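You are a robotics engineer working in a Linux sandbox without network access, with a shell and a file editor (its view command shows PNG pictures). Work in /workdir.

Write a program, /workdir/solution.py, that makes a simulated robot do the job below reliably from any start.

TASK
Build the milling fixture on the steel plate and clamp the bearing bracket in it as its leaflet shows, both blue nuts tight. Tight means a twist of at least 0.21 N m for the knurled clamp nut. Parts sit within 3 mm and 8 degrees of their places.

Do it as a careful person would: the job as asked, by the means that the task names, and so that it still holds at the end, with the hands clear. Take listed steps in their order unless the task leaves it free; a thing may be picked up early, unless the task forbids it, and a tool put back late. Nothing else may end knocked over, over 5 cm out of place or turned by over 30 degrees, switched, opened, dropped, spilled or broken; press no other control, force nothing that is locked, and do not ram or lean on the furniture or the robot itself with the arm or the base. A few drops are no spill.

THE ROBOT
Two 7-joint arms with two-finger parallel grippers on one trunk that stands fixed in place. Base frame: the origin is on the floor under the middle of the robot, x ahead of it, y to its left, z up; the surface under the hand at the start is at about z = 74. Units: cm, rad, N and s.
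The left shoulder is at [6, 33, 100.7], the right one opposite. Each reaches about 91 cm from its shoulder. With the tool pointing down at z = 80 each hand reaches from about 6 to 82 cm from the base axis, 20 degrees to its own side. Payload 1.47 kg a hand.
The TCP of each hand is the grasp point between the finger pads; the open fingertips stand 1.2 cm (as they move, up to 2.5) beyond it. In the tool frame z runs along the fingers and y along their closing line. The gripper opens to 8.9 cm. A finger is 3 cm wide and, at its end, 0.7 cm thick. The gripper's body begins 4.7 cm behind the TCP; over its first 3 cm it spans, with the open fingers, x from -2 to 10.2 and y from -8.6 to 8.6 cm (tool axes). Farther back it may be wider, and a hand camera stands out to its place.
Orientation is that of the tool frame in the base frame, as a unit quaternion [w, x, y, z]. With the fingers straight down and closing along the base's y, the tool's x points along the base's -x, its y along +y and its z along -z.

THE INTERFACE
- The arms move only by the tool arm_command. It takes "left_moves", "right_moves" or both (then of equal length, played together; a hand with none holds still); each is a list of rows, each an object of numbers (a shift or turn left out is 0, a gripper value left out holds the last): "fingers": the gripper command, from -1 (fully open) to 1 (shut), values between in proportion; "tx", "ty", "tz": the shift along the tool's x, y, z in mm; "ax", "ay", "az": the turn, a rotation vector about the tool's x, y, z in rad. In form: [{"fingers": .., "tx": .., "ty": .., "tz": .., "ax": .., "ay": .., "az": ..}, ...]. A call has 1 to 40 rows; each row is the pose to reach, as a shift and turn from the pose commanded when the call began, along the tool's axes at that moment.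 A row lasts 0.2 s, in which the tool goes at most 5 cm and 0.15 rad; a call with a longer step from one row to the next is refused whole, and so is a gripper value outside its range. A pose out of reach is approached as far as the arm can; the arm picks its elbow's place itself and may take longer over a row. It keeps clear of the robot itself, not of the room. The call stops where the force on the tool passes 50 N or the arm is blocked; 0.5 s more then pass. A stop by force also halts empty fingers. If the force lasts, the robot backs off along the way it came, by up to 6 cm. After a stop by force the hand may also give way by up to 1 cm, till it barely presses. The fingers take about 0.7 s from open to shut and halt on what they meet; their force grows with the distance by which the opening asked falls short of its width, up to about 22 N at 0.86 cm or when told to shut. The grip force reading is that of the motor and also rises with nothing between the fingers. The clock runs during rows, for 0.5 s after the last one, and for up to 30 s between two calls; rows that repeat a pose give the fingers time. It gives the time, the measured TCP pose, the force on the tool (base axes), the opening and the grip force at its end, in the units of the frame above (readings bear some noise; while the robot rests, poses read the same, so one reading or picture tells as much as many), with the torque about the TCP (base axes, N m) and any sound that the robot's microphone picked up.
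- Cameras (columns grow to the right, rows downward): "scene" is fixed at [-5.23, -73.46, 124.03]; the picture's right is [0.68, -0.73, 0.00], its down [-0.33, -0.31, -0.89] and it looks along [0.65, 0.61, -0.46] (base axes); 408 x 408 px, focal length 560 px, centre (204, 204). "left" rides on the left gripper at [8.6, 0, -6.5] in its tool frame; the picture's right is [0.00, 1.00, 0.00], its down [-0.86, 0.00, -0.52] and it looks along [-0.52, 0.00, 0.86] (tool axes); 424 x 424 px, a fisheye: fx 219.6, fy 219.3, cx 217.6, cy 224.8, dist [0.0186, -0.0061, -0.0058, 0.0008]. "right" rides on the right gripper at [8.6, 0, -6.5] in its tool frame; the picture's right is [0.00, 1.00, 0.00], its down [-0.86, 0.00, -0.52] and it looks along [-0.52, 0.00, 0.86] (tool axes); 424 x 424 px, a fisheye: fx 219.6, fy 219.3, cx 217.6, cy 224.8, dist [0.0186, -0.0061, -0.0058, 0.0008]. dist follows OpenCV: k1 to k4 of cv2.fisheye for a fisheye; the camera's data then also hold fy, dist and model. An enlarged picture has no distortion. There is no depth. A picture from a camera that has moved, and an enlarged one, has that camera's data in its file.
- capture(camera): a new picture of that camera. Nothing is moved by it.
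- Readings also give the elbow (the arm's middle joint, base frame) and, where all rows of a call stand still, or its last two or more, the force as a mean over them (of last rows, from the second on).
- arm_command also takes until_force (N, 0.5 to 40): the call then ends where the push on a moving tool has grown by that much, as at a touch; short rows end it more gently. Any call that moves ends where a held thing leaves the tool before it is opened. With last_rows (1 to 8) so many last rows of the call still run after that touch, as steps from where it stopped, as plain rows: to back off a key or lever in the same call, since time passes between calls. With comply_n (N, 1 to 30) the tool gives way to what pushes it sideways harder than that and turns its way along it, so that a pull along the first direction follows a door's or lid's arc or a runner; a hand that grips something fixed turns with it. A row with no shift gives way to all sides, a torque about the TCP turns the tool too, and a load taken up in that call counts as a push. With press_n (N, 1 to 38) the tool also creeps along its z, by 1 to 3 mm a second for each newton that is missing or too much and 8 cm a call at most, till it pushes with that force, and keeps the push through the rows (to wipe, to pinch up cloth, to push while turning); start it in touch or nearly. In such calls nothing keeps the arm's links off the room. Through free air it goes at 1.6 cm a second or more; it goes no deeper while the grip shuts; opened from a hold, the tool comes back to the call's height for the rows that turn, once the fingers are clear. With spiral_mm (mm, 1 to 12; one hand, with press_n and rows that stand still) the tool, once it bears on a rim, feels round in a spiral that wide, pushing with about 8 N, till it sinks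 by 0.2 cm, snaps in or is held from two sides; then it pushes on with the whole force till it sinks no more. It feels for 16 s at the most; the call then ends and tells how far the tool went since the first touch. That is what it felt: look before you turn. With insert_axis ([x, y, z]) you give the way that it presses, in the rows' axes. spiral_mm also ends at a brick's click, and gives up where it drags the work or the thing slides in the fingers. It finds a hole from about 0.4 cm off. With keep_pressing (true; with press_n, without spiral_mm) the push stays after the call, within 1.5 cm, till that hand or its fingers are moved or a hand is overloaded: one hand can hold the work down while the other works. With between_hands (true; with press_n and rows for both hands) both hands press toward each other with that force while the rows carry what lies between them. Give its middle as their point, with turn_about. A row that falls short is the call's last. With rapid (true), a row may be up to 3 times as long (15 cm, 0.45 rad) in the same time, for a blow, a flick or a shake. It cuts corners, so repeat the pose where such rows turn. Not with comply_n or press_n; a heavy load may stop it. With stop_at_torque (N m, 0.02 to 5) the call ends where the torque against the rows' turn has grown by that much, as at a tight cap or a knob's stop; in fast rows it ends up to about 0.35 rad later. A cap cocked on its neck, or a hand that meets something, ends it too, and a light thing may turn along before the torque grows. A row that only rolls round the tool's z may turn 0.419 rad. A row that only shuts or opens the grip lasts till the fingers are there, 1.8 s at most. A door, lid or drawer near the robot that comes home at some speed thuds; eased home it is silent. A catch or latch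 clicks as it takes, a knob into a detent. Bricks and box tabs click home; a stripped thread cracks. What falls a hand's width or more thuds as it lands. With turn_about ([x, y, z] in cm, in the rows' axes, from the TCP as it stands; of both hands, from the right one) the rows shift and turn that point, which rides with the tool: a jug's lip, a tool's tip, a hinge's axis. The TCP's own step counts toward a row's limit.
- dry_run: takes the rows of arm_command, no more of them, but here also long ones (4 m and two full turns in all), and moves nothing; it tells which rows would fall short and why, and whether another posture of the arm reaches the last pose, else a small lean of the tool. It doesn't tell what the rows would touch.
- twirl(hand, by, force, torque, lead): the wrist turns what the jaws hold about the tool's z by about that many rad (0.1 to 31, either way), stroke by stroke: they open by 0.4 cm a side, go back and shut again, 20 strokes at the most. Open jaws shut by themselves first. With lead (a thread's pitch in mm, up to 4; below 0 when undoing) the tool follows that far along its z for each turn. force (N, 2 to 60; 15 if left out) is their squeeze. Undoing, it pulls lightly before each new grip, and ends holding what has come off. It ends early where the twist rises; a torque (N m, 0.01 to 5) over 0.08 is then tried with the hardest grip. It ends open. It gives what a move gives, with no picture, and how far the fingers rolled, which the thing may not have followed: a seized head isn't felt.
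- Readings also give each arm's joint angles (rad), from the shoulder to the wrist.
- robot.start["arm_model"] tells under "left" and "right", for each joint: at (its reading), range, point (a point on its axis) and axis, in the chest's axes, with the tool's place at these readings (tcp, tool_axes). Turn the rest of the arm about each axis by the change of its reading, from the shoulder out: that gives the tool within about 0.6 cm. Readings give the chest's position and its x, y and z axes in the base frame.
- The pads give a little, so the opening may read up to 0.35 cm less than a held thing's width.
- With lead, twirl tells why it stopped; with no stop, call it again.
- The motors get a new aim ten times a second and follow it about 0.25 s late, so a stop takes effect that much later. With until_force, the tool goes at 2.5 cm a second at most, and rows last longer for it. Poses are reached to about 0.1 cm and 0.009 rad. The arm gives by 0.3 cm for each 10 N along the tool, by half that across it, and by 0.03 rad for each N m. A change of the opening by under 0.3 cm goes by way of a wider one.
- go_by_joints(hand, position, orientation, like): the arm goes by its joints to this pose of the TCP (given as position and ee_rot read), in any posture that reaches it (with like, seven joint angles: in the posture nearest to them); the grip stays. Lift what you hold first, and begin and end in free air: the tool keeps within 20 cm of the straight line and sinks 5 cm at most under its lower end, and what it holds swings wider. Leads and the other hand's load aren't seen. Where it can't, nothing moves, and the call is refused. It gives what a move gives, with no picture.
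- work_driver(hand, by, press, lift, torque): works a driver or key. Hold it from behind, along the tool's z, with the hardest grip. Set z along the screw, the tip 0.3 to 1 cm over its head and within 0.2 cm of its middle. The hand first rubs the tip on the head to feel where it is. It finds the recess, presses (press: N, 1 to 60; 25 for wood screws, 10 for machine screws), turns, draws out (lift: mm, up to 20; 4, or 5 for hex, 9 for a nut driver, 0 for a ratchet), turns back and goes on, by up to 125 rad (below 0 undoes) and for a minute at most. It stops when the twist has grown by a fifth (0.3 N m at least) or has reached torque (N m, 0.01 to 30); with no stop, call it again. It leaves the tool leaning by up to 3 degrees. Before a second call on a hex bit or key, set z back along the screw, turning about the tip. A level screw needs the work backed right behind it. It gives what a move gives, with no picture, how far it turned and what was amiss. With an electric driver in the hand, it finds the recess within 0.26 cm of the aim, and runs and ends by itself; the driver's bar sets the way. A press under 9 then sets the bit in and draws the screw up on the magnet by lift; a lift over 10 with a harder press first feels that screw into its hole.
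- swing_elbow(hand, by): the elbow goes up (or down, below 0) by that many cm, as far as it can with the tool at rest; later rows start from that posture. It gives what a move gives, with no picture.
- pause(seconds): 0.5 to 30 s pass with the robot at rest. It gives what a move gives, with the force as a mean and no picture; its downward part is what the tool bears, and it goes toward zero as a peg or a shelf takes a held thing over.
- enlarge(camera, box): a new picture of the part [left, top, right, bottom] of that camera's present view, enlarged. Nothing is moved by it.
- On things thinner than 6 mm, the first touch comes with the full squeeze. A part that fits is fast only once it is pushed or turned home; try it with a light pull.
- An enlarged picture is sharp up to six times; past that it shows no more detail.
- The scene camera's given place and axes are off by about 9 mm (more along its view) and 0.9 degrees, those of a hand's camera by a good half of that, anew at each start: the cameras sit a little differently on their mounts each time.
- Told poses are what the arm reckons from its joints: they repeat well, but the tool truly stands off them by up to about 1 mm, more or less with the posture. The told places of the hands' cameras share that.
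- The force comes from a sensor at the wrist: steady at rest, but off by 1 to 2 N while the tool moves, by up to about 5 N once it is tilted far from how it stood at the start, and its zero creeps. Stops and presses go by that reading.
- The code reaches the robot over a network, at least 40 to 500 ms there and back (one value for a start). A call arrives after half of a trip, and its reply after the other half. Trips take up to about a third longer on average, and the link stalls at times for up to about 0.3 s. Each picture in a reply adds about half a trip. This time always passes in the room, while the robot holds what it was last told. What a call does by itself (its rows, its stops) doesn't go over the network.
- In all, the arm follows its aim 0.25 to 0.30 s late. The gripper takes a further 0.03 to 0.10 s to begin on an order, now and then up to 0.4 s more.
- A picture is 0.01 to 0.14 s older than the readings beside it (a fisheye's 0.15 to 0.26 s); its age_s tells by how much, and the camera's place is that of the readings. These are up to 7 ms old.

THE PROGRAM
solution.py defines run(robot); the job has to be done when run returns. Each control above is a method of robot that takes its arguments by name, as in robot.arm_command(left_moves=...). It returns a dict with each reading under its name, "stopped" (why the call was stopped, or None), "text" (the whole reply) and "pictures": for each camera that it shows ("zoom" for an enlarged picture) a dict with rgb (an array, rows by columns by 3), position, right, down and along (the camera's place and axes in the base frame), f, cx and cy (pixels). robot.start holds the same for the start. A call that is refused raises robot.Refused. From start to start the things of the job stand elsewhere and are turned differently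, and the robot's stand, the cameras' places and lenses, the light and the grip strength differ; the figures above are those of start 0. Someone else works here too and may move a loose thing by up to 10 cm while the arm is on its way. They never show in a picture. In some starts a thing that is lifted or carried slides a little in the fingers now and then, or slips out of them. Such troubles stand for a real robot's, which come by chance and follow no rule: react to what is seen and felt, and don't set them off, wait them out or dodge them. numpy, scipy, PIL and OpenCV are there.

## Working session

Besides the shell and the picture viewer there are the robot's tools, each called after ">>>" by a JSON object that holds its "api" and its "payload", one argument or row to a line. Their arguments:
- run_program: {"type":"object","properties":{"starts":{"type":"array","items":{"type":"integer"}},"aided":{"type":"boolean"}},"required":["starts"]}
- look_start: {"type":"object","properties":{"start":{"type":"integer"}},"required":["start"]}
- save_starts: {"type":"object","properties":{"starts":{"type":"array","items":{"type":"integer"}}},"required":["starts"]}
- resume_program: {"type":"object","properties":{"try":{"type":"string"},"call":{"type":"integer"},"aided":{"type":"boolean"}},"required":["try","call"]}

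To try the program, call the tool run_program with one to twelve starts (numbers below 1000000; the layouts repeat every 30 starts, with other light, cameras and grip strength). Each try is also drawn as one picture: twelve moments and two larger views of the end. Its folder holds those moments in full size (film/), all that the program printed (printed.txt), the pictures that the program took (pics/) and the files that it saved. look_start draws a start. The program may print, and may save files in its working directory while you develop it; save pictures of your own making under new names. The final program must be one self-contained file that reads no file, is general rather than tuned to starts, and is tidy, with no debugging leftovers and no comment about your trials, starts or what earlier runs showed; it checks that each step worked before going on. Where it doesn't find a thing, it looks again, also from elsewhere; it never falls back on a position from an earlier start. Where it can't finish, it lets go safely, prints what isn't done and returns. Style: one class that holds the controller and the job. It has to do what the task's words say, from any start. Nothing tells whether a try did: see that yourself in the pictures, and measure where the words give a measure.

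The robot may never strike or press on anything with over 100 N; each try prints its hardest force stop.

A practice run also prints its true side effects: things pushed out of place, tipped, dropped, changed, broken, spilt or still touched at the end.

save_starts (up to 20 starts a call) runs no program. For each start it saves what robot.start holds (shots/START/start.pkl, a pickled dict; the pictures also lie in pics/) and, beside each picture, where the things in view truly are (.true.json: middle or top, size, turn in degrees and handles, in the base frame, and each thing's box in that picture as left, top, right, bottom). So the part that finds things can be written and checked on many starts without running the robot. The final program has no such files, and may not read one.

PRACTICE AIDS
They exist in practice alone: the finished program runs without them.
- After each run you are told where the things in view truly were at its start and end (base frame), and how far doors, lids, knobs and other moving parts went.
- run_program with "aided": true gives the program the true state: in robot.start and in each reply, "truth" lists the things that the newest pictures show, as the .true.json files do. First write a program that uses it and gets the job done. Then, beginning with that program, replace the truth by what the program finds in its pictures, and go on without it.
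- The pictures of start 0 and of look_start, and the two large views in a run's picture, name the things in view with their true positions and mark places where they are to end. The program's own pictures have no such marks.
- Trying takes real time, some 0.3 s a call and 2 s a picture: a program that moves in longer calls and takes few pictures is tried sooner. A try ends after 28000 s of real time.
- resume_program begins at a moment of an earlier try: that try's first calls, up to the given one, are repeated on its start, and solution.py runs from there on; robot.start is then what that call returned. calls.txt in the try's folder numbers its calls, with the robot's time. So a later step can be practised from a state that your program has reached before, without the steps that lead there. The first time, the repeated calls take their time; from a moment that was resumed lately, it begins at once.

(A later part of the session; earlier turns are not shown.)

```bash
cd /workdir; md5sum solution.py dev/solution_v8_clean.py; ls dev dev/src; wc -l dev/src/*.py; cat dev/build.sh
```

```text
4395461a5d519eb160d618a63f6cbc72  solution.py
4395461a5d519eb160d618a63f6cbc72  dev/solution_v8_clean.py
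dev:
after.sh
base.py
build.sh
cal.pkl
collect.py
data.py
leaf.png
lib.py
lib_b.py
m.png
m2.png
m30.png
m48.png
m_bracket.png
m_nut.png
m_pad.png
m_pin.png
m_post.png
m_strap.png
m_washer.png
mkstate.py
mont.py
mosaic.py
pm.py
res_nut.pkl
res_pad.pkl
res_pin.pkl
res_post.pkl
s395.z
solution_v8_clean.py
src
src_v1
src_v2
src_v3
src_v4
src_v5
src_v6
src_v7a
src_v7b
src_v7c
src_v8
st.py
st_b.py
sum_cases.py
sum_flip.py
t_black.py
t_c3.py
t_cal.py
t_cal2.py
t_cases.py
t_chain.py
t_chain2.py
t_col.py
t_det.py
t_dim.py
t_fail.py
t_flip.py
t_hold.py
t_id.py
t_mos.py
t_nut.py
t_one.py
t_ov.py
t_pads.py
t_par.py
t_plan.py
t_plan2.py
t_rack.py
t_rec.py
t_recal.py
t_reg.py
t_shape.py
t_shove.py
t_states.py
t_strap.py
t_strap_b.py
t_tiles.py
t_under.py
t_weak.py
t_z.py
tiles.py
truth.py
v0.py

dev/src:
a_geometry.py
b_vision.py
c_robot.py
x_drop.py
x_prep.py
z_debug.py
   341 dev/src/a_geometry.py
   418 dev/src/b_vision.py
   970 dev/src/c_robot.py
    24 dev/src/x_drop.py
     8 dev/src/x_prep.py
   111 dev/src/z_debug.py
  1872 total
#!/bin/bash
# build.sh clean | build.sh debug [tail.py|-] [state.z]
cd /workdir/dev/src
if [ "$1" = clean ]; then cat a_*.py b_*.py c_*.py > /workdir/solution.py; else
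  cat a_*.py b_*.py c_*.py z_debug.py > /workdir/solution.py
  if [ -n "$2" ] && [ "$2" != - ]; then cat $2 >> /workdir/solution.py; fi
  if [ -n "$3" ]; then echo "_STATE = '$(base64 -w0 /workdir/$3)'" >> /workdir/solution.py; fi
fi
python3 -c "import ast;ast.parse(open('/workdir/solution.py').read())" && wc -l /workdir/solution.py
```

```bash
cd /workdir; diff -u dev/src_v8/c_robot.py dev/src/c_robot.py; diff -u dev/src_v8/a_geometry.py dev/src/a_geometry.py; diff -u dev/src_v8/b_vision.py dev/src/b_vision.py
```

```text
--- dev/src_v8/c_robot.py	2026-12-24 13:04:20.128619301 +0000
+++ dev/src/c_robot.py	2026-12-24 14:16:04.290711209 +0000
@@ -30,6 +30,7 @@
         self.last_seen = {}
         self.barred = []
         self.awkward = []
+        self.shoved = []
 
     # ------------------------------------------------------------ moving
 
@@ -497,32 +498,55 @@
         steps = [step for step in (self.plan_for(part, goal) for part in self.loose(kind)) if np.isfinite(step.cost)]
         return min(steps, key=lambda step: (apart(step.part.pose, goal) > 2 * kind.radius + 3, step.cost), default=None)
 
-    # ------------------------------------------------------------ taking and placing
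-
-    def drag(self, part):
-        """Draws a part toward open ground with the shut fingertips pressed on its top, if a hand can get there."""
-        skin, layers = apply(part.pose, part.kind.skin), self.obstacles(part)
-        top = skin[skin[:, 2] > skin[:, 2].max() - 0.15].mean(0)
-        shares = spaced(0, 1, 0.25)
+    def ways_to_open_ground(self, part, layers):
+        """The likeliest level shifts that bring a part into the open, each with its cost. One just tried costs more."""
+        skin, shares = apply(part.pose, part.kind.skin), spaced(0, 0.8, 0.2)
 
         def hindrance(way):
             swept = apply(invert(self.plate), skin + shares[:, None, None] * way + 0.4 * UP)
             rubbing = (swept[..., 2] < layers[(0, *map_cells(swept))]).mean()
-            return 100 * rubbing + np.linalg.norm(swept[-1].mean(0) - (0, -12, BOARD))
+            tried = sum(np.linalg.norm(way - other) < 2.5 for other in self.shoved[-3:])
+            return 60 * rubbing + 0.5 * np.linalg.norm(swept[-1].mean(0) - (0, -12, BOARD)) + tried
+
+        ways = ring((0, 0, 0), 5, 1.9)[:, :3] @ self.plate[:3, :3].T
+        return sorted(((hindrance(way), way) for way in ways), key=lambda choice: choice[0])[:8]
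+
+    def shoving_poses(self, part, way, layers):
+        """Poses (cost, hand, tool) from which the shut fingers meet a part when they go that way as low as they can."""
+        kind, along = part.kind, way / np.linalg.norm(way)
+        offsets = lattice(spaced(0, kind.radius + 2.2, 0.6), spaced(-1.6, 1.6, 0.8), [0.3]) @ [-along, np.cross(UP, along), -UP]
+        tools = np.array([tool_pose([*part.pose[:3, 3] + offset, heading, pitch, 0]) @ frame((0, 0, -fingertip(0)))
+                          for offset, heading, pitch in product(offsets, spaced(-2.4, 2.4, 0.3), spaced(-0.5, 1, 0.25))])
+        tools = tools[np.any([np.isfinite(self.effort(hand, tools)) for hand in SHOULDERS], 0)]
+        fingers, body = hand_points(0)
+        points, levels = np.vstack([fingers, body]), np.repeat([0, 1], [len(fingers), len(body)])
+        shifts = [frame(share * way) for share in spaced(0, 1, 0.125)]
+        tools[:, 2, 3] -= np.min([headroom(layers, invert(self.plate) @ shift @ tools, points, levels) for shift in shifts], 0).clip(None, 0)
+        tips = np.insert(fingers[fingers[:, 2] > fingertip(0) - 1.2], 3, 1, 1).T
+        bite = sum(kind.shape.inside((invert(part.pose) @ raised(shift, 0.15) @ tools @ tips)[:, :3].transpose(0, 2, 1)).sum(1)
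+                   for shift in shifts)
+        tools, bite = tools[bite > 0], bite[bite > 0]
+        lands_on_it = collides(with_margins(self.heights_of([part])), invert(self.plate) @ tools, points, 0)
+        costs = {hand: self.effort(hand, tools) + self.effort(hand, shifts[-1] @ tools) + 12 / np.sqrt(bite) + 12 * lands_on_it
+                 for hand in SHOULDERS}
+        return [(cost, hand, tool) for hand in SHOULDERS for cost, tool in zip(costs[hand], tools) if np.isfinite(cost)]
 
-        way = min(ring((0, 0, 0), 4, 1.5)[:, :3], key=hindrance)
-        tools = np.array([tool_pose([*top, heading, pitch, 0]) @ frame((1.3, 0, -fingertip(0)))
-                          for heading, pitch in lattice(spaced(-2, 2, 0.2), spaced(0.2, 1, 0.1))])
-        paths = [frame(share * way) @ tools for share in shares]
-        room = sum(self.clearance_cost(layers, path, 0) for path in paths)
-        costs = [(cost, hand, tool) for hand in SHOULDERS
-                 for cost, tool in zip(room + sum(self.effort(hand, path) for path in paths), tools) if np.isfinite(cost)]
-        for _, hand, tool in sorted(costs, key=lambda choice: choice[0])[:12]:
-            if self.travel(raised(tool, 3), hand, [tool, frame(way) @ tool]):
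+    # ------------------------------------------------------------ taking and placing
+
+    def shove(self, part):
+        """Moves a part toward open ground with the shut fingertips: from behind it, or pressed on it if they land on it."""
+        layers = self.obstacles(part)
+        choices = [(hindrance + cost, hand, tool, way) for hindrance, way in self.ways_to_open_ground(part, layers)
+                   for cost, hand, tool in self.shoving_poses(part, way, layers)]
+        for _, hand, tool, way in sorted(choices, key=lambda choice: choice[0])[:40]:
+            if np.isfinite(self.effort(hand, tool[None])[0]) and self.travel(raised(tool, 9), hand, [tool, frame(way) @ tool]):
+                self.shoved.append(way)
                 self.set_fingers(0)
-                if not self.glide(raised(tool, -0.6), 0.15, until_force=3):
+                if self.glide(tool, 0.3, until_force=4):
+                    self.glide(frame(way) @ tool, 0.25, until_force=8)
+                else:
                     self.glide(frame(way) @ self.tool(), 0.2, press_n=4, insert_axis=self.downward())
-                self.glide(raised(self.tool(), 3), 0.8)
+                self.glide(raised(self.tool(), 9), 0.8)
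                 self.set_fingers(FULL_OPENING / 2)
                 return
 
@@ -875,12 +899,12 @@
         raise RuntimeError(failure)
 
     def try_otherwise(self, kind):
-        """With no way to take a part: first has the whole bench searched afresh, and the next time drags the part."""
+        """With no way to take a part: first has the whole bench searched afresh, and the next time shoves the part."""
         self.barred = []
         for part in self.loose(kind):
             if self.was_awkward(part.pose[:3, 3]) and part.shown > SURE:
                 self.lose(part, part.pose)
-                self.drag(part)
+                self.shove(part)
             else:
                 self.set_aside(part)
 
--- dev/src_v8/b_vision.py	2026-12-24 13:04:20.129722672 +0000
+++ dev/src/b_vision.py	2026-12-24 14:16:04.289379618 +0000
@@ -333,14 +333,18 @@
     return layers
 
 
-def collides(layers, tools, points, levels):
-    """For each tool pose in the plate's frame, whether any of its points is under the map of that point's level."""
-    hits = [np.zeros(0, bool)]
+def headroom(layers, tools, points, levels):
+    """For each tool pose in the plate's frame, the least height of any of its points over the map of that point's level."""
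+    gaps = [np.zeros(0)]
     for first in range(0, len(tools), 400):
         some = tools[first:first + 400]
         moved = points @ some[:, :3, :3].transpose(0, 2, 1) + some[:, None, :3, 3]
-        hits.append((moved[..., 2] < layers[(levels, *map_cells(moved))]).any(1))
-    return np.concatenate(hits)
+        gaps.append((moved[..., 2] - layers[(levels, *map_cells(moved))]).min(1))
+    return np.concatenate(gaps)
+
+
+def collides(layers, tools, points, levels):
+    return headroom(layers, tools, points, levels) < 0
 
 
 def hidden_share(heights, points, eyes):
```

```bash
cd /workdir; sed -n 1,330p dev/src/c_robot.py
```

```text
# ---------------------------------------------------------------- the controller and the job

ROW_KEYS = ("tx", "ty", "tz", "ax", "ay", "az")
SEARCH_ORDER = ("clamp nut", "heel post", "rest pad", "clamping strap", "bearing bracket", "thick washer", "locating pin")
SURVEY = [(x, y) for i, x in enumerate((32, 16, 0, -16, -32)) for y in (-16, 6)[::(-1) ** i]]
SIDE_VIEWS = [(3, -5.5, 11), (3, 5.5, 11)]
TIGHT, TIGHTEN_TO = 0.21, 0.32
THREAD_PITCH, THREAD_LENGTH, NUT_SEAT = 0.125, 0.78, PLATE_TOP + NUT_HEIGHT
TROUBLES = (RuntimeError, ValueError, cv2.error)


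class FixtureBuilder:
    """Drives the robot through the job. A step that does not work out raises RuntimeError and is tried afresh."""

    def __init__(self, robot):
        self.robot = robot
        self.readings = dict(robot.start)
        self.kit = make_kit()
        self.hand = "right"
        self.commanded = {hand: course_of(self.tool(hand), 0) for hand in SHOULDERS}
        self.mount = {hand: np.eye(4) for hand in SHOULDERS}
        self.white = {hand: np.ones(3) for hand in SHOULDERS}
        self.plate = frame((65, 0, PLATE_TOP), turn(z=-np.pi / 2))  # straight ahead, until find_plate has seen it
        self.bench = with_pieces(BARE_TABLE, [BOARD_BLOCK, RACK_BLOCK, PLATE.pieces[0]])
        self.floor = with_pieces(cv2.erode(self.bench, disc(2)), PEGS)
        self.floor[with_pieces(BARE_TABLE, HOLES) > TABLE] = BOARD
        self.backdrop = np.float32(TABLE + np.clip(2.4 * (map_points(0, 1)[..., 1] - 11.5), 0, 27))
        self.parts = []
        self.held = None
        self.last_seen = {}
        self.barred = []
        self.awkward = []
        self.shoved = []

    # ------------------------------------------------------------ moving

    def tool(self, hand=None):
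        w, x, y, z = self.readings[(hand or self.hand) + "_ee_rot"]
        return frame(self.readings[(hand or self.hand) + "_position"], Rotation.from_quat([x, y, z, w]).as_matrix())

    def reading(self, name):
        return self.readings[f"{self.hand}_{name}"]

    def rows(self, courses):
        """The courses as rows of the arm's commands, with turns that run on smoothly past half a turn."""
        rows, last = [], np.zeros(3)
        for course in courses:
            step = invert(tool_pose(self.commanded[self.hand])) @ tool_pose(course)
            short = Rotation.from_matrix(step[:3, :3]).as_rotvec()
            long = short * (1 - 2 * np.pi / (np.linalg.norm(short) + 1e-9))
            last = short if np.linalg.norm(short - last) <= np.linalg.norm(long - last) else long
            rows.append(dict(zip(ROW_KEYS, np.r_[10 * step[:3, 3], last].tolist())))
        return rows

    def command(self, control, aim, **arguments):
        """Calls a control, keeps track of the course that the hand was last told, and tells whether it got to its aim."""
        try:
            self.readings.update(control(**arguments))
        except self.robot.Refused as refusal:
            raise RuntimeError(f"a move was refused: {refusal}") from refusal
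        measured = course_of(self.tool(), (self.commanded[self.hand][3] + aim[3]) / 2)
        usual = np.repeat([0.12, 0.012], 3)
        arrived = not self.readings["stopped"] and (np.abs(measured - aim) < 6 * usual).all()
        self.commanded[self.hand] = aim + 0.25 * np.clip(measured - aim, -usual, usual) if arrived else measured
        if self.held and self.reading("gripper_width") < 0.4:
            part, self.held = self.held, None
            self.lose(part, self.tool() @ part.grip)
            self.set_fingers(part.width + FINGER_PLAY)
            raise RuntimeError(f"the {part.kind.name} slipped out of the fingers")
        return arrived

    def play(self, courses, **options):
        """Runs the hand through the courses, one to a row. Tells whether it arrived."""
        for first in range(0, len(courses), 40):
            some = courses[first:first + 40]
            if not self.command(self.robot.arm_command, some[-1], **{self.hand + "_moves": self.rows(some)}, **options):
                return False
        return True

    def glide(self, tool, pace=2.0, **options):
        """Goes straight to a nearby tool pose by pace cm a row."""
        start = self.commanded[self.hand]
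        end = course_of(tool, start[3])
        return self.play(subdivide([start, end, end], pace, 0.1), **options)

    def set_fingers(self, width):
        row = {"fingers": float(np.clip(1 - 2 * width / FULL_OPENING, -1, 1))}
        self.command(self.robot.arm_command, self.commanded[self.hand], **{self.hand + "_moves": [row]})

    def reaches(self, waypoints):
        reply = self.robot.dry_run(**{self.hand + "_moves": self.rows(subdivide(waypoints, 30, 0.8)[:40])})
        return not reply.get(self.hand + " hand would fall short")

    def bearing(self, point):
        return np.arctan2(*(point - SHOULDERS[self.hand])[1::-1])

    def course_to(self, tool):
        return course_of(tool, self.bearing(tool[:3, 3]))

    def route(self, end):
        """Waypoints to a course: up, across where nothing stands in the way and the arm reaches, and down."""
        start = self.commanded[self.hand]
        points = np.vstack(hand_points(self.reading("gripper_width")))
        if self.held:
            points = np.vstack([points, apply(self.held.grip, self.held.kind.skin)])
        layers = self.obstacles(self.held)

        def blocked(tools):
            return collides(layers, invert(self.plate) @ tools, points, 3)

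        def moved(course, height, inward=0):
            return np.r_[course[:2] - turn(z=self.bearing(course[:3]))[:2, 0] * inward, max(course[2], height), course[3:]]

        def clear_above(course):
            rises = spaced(0, 25, 0.25)
            tools = np.array([raised(tool_pose(course), rise) for rise in rises])
            return moved(course, course[2] + rises[blocked(tools).argmin()])

        tops = [clear_above(start), clear_above(end)]
        for inward, lift in product((0, 4, 9, 15), (0, 1, 2, 3.5, 5, 8, 12, 17, 23)):
            across = [tops[0], *(moved(top, min(tops[0][2], tops[1][2]) + lift, inward) for top in tops), tops[1]]
            tools = np.array([tool_pose(course) for course in subdivide(across, 1.5, 0.1)])
            if np.isfinite(arm_strain(self.hand, tools, swing_limit=np.pi, slack=0.6)).all() and not blocked(tools).any():
                return [start, *across, end]
        return None

    def go(self, tool, onward=()):
        """Goes to a tool pose if the arm can get there and then to each onward pose. Else gives the pose that fails."""
        end = self.course_to(tool)
        waypoints = self.route(end)
        later = [self.course_to(pose) for pose in onward]
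        if waypoints is None or not self.reaches(waypoints + later):
            passed = sum(self.reaches(waypoints + later[:count]) for count in range(1, len(later))) if waypoints else 0
            return onward[passed] if onward else tool
        steps = subdivide(waypoints[:2], 2.5, 0.14) + subdivide(waypoints[1:-1], 4.5, 0.14)
        if not self.play(steps + subdivide([waypoints[-2], end, end], 2.5, 0.14)):
            raise RuntimeError("the hand was stopped on its way")
        for _ in range(2):
            if apart(self.tool(), tool) > 0.15:
                self.play([end] * 2)
                self.commanded[self.hand] = course_of(self.tool(), end[3])
        return None

    def travel(self, tool, hand, onward=()):
        """Takes a hand to a tool pose, with the other one out of the way. A pose that it cannot reach is barred."""
        wrist_flipped = abs(self.reading("joint angles")[4]) > 2.2
        if hand != self.hand or wrist_flipped and not self.held:
            self.park()
            self.hand = hand
        failed = self.go(tool, onward)
        if failed is not None and not self.held:
            self.park()
            failed = self.go(tool, onward)
        if failed is not None:
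            self.barred.append((hand, failed))
        return failed is None

    def unwind(self):
        """Takes the hand to its parking place by the joints, into the posture that leaves them the most room."""
        parked = PARKED[self.hand]
        x, y, z, w = Rotation.from_matrix(tool_pose(parked)[:3, :3]).as_quat().tolist()
        self.commanded[self.hand] = parked
        try:
            self.command(self.robot.go_by_joints, parked, hand=self.hand, position=parked[:3].tolist(),
                         orientation=[w, x, y, z], like=ELBOW_UP)
        except RuntimeError:
            self.commanded[self.hand] = self.course_to(self.tool())

    def parked(self):
        return apart(self.tool(), tool_pose(PARKED[self.hand])) < 2

    def park(self):
        if not self.parked():
            with suppress(RuntimeError):
                self.go(tool_pose(PARKED[self.hand]))
        for rise, inward in () if self.parked() else ((4, 0), (8, 12)):
            self.glide(frame(turn(z=self.bearing(self.tool()[:3, 3])) @ [-inward, 0, rise]) @ self.tool())
        if not self.parked() or np.abs(self.reading("joint angles"))[[2, 4]].max() > 0.6:
            self.unwind()
        if not self.parked():
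            raise RuntimeError("the hand found no way back")

    # ------------------------------------------------------------ what stands where

    def pieces(self, parts):
        return [apply(part.pose, piece) for part in parts for piece in part.kind.shape.pieces]

    def heights_of(self, parts, ground=BARE_TABLE):
        return with_pieces(ground, [apply(invert(self.plate), piece) for piece in self.pieces(parts)])

    def obstacles(self, without=None):
        ground = with_pieces(np.maximum(self.bench, self.backdrop), [NEXT_BENCH, *UPRIGHTS])
        return with_margins(self.heights_of((part for part in self.parts if part is not without), ground))

    def roofs(self):
        """The placed parts that a dropped one may come to lie on or under."""
        return [part for part in self.parts if part.placed and not part.kind.round]

    def hidden(self, points, tools, without=None):
        """For each tool pose, the share of the points that placed parts hide from the hand's camera."""
        heights = self.heights_of(part for part in self.parts if part.placed and part is not without)
        return hidden_share(heights, apply(invert(self.plate), points), (invert(self.plate) @ tools @ CAMERA)[:, :3, 3])

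    def effort(self, hand, tools):
        cost = arm_strain(hand, tools)
        for barred_hand, barred in self.barred:
            if barred_hand == hand:
                alike = np.einsum("nij,ij->n", tools[:, :3, :3], barred[:3, :3]) > 1 + 2 * np.cos(0.3)
                cost[alike & (np.linalg.norm(tools[:, :3, 3] - barred[:3, 3], axis=1) < 3)] = np.inf
        return cost

    def clearance_cost(self, layers, tools, width):
        """Nothing where the hand has room to hold and let go this width, more where it is tight, infinite if too tight."""
        tools = invert(self.plate) @ tools
        cost = np.zeros(len(tools))
        hands = map(hand_points, (width + FINGER_PLAY, width))
        for (fingers, body), (extra, penalty) in product(hands, ((0, np.inf), (1, 0.4))):
            levels = np.repeat([extra, 1 + extra], [len(fingers), len(body)])
            still = np.flatnonzero(np.isfinite(cost))
            cost[still[collides(layers, tools[still], np.vstack([fingers, body]), levels)]] += penalty
        return cost

    def heights_over_floor(self, kind, axes, middles):
        """How high each point of a part's skin would be over the bench, for each of these places of its middle."""
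        points = apply(invert(self.plate), middles[..., None, :] + kind.skin @ axes.T)
        return points[..., 2] - self.floor[map_cells(points)]

    def loose(self, kind):
        return [part for part in self.parts if part.kind is kind and not part.placed]

    def missing(self, kind):
        return len(kind.places) - sum(part.kind is kind for part in self.parts)

    def wanting(self, kind):
        return self.missing(kind) or any(part.shown < SURE for part in self.loose(kind))

    def forget(self, part):
        self.parts = [other for other in self.parts if other is not part]

    def lose(self, part, pose):
        self.forget(part)
        self.last_seen[part.kind.name] = pose[:3, 3]

    def set_aside(self, part):
        """Forgets a part, and has searches try all other spots before this one."""
        self.forget(part)
        self.awkward.append(part.pose[:3, 3])

    # ------------------------------------------------------------ looking

    def look(self, point, radius):
        """An enlarged picture of what lies within radius of a point, by the working hand's camera."""
        lens = self.robot.start["pictures"][self.hand]
        x, y, z = apply(invert(self.tool() @ CAMERA @ self.mount[self.hand]), point)
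        off_axis = np.hypot(x, y) + 1e-9
        middle = np.array([lens["cx"], lens["cy"]]) + lens["f"] * np.arctan2(off_axis, z) * np.array([x, y]) / off_axis
        half = max(35, lens["f"] * np.arctan(radius / np.hypot(off_axis, z)))
        box = np.clip(np.r_[middle - half, middle + half], 0, lens["rgb"].shape[0]).astype(int).tolist()
        picture = self.robot.enlarge(camera=self.hand, box=box)["pictures"]["zoom"]
        return make_view(picture, self.tool(), self.reading("gripper_width"), self.mount[self.hand], self.white[self.hand])

    def view_from(self, point, offset, pitch, radius, hand=None, heading=None, swing=0.0, wanted=None):
        """Looks at a point with the tool as nearly as it can at this pitch and with the point at this offset from it,
        and so that no placed part hides the wanted points."""
        layers = self.obstacles()
        options = lattice(np.arange(0, 1.01, 0.1), (1, 1.25, 1.5), (0, -0.3, 0.3, -0.7, 0.7, -1.3, 1.3))
        wish = np.abs(options - [pitch, 1, 0]) @ [3, 3, 1.5]
        choices = []
        for side in [hand] if hand else SHOULDERS:
            ahead = np.arctan2(*(point - SHOULDERS[side])[1::-1]) + swing if heading is None else heading
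            tools = np.array([tool_pose([*point, ahead + aside, tilt, 0]) @ frame(-scale * np.array(offset))
                              for tilt, scale, aside in options])
            costs = wish + self.effort(side, tools) + 0.8 * (side != self.hand) + 0.05 * abs(point[1] - SHOULDERS[side][1])
            if wanted is not None:
                costs += 10 * self.hidden(wanted, tools)
            costs[collides(layers, invert(self.plate) @ tools, np.vstack(hand_points(FULL_OPENING)), 3)] = np.inf
            choices += [(cost, side, tool) for cost, tool in zip(costs, tools) if np.isfinite(cost)]
        for _, side, tool in sorted(choices, key=lambda choice: choice[0])[:30]:
            if np.isfinite(self.effort(side, tool[None])[0]) and self.travel(tool, side):
                return self.look(point, radius)
        raise RuntimeError("no hand can get a view of that place")

    def find_plate(self):
        for x, y in ((48, -12), (52, -22), (52, 0)):
            end = np.array([x, y, 104, 0, 0.3, 0])
            self.play(subdivide([self.commanded[self.hand], end, end], 4.5, 0.14))
            middle = np.array([x + 18, y + 8, PLATE_TOP])
            view = overhead(self.look(middle, 32), middle, 36)
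            pose, shown = plate_in(view, frame(middle, self.plate[:3, :3]), 24, np.radians(np.arange(-21, 22, 3)))
            if shown > 0.6:
                self.plate = frame((*pose[:2, 3], PLATE_TOP), turn(z=np.arctan2(pose[1, 0], pose[0, 0])))
                return
        raise RuntimeError("the plate was not found")

    def calibrate_camera(self, hand):
        views = [self.view_from(self.plate[:3, 3], offset, pitch, 13, hand, swing=swing) for offset, pitch, swing in (
            ((1, 0, 14), 0.1, 0.7), ((0, 0, 18), 0.3, 0), ((2, 0, 13), 0.8, 0), ((1, 0, 14), 0.1, -0.7))]
        self.plate, self.mount[hand] = calibrate(views, self.plate)
        steel = apply(self.plate, lattice(range(-11, 12, 2), (-3, 3), [0]))[None]
        colours = np.vstack([sample(view.rgb, to_pixels(view, steel))[0] for view in views]) + 1
        self.white[hand] = self.white[hand] * np.median(colours / colours[:, 1:2], 0)

    def plate_as_seen(self):
        """The plate's pose by the camera where it is now, which takes out the arm's own errors."""
        view = self.look(self.plate[:3, 3], 15)
        guesses = (self.plate, plate_in(view, self.plate, 1.5)[0])
        starts = [frame((*guess[:2, 3], PLATE_TOP), self.plate[:3, :3]) for guess in guesses]
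        return best_supported([view], PLATE, [
            fit([view], PLATE, start, [0.2, 0.2, 0.1, 0.004, 0.004, 0.008], (0.4, 0.3, 0.2, 0.12, 0.08)) for start in starts])

    def survey(self, spots):
        """Views from above of spots given in the plate's frame."""
        return [self.view_from(apply(self.plate, (x, y, BOARD)), (0, 0, 22), 0.3, 14.5, heading=0) for x, y in spots]

    def take_stock(self, views, kinds, patience, thorough=False, doubting=False):
        """Takes a close look at what the views hint at, till no part of these kinds is missing or unsure.
        When doubting, also at what was taken for a loose part of another kind."""
        open_ground = cv2.dilate(self.backdrop, disc(2)) <= TABLE
        for kind in sorted(kinds, key=lambda kind: SEARCH_ORDER.index(kind.name)):
            bearers = [] if kind.colour == "steel" else [roof.kind.name for roof in self.roofs()]
            known = self.pieces(part for part in self.parts if part.kind is kind
                                or (part.placed or not doubting) and part.kind.name not in bearers)
            spots = sightings(views, self.plate, kind, known, open_ground, thorough)[:self.missing(kind) + patience]
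            for point in sorted((apply(self.plate, spot) for spot in spots), key=self.was_awkward):
                if self.wanting(kind):
                    self.identify(kind, self.over_bench(point))

    def was_awkward(self, point):
        return any(np.linalg.norm((point - other)[:2]) < 2.5 for other in self.awkward)
```

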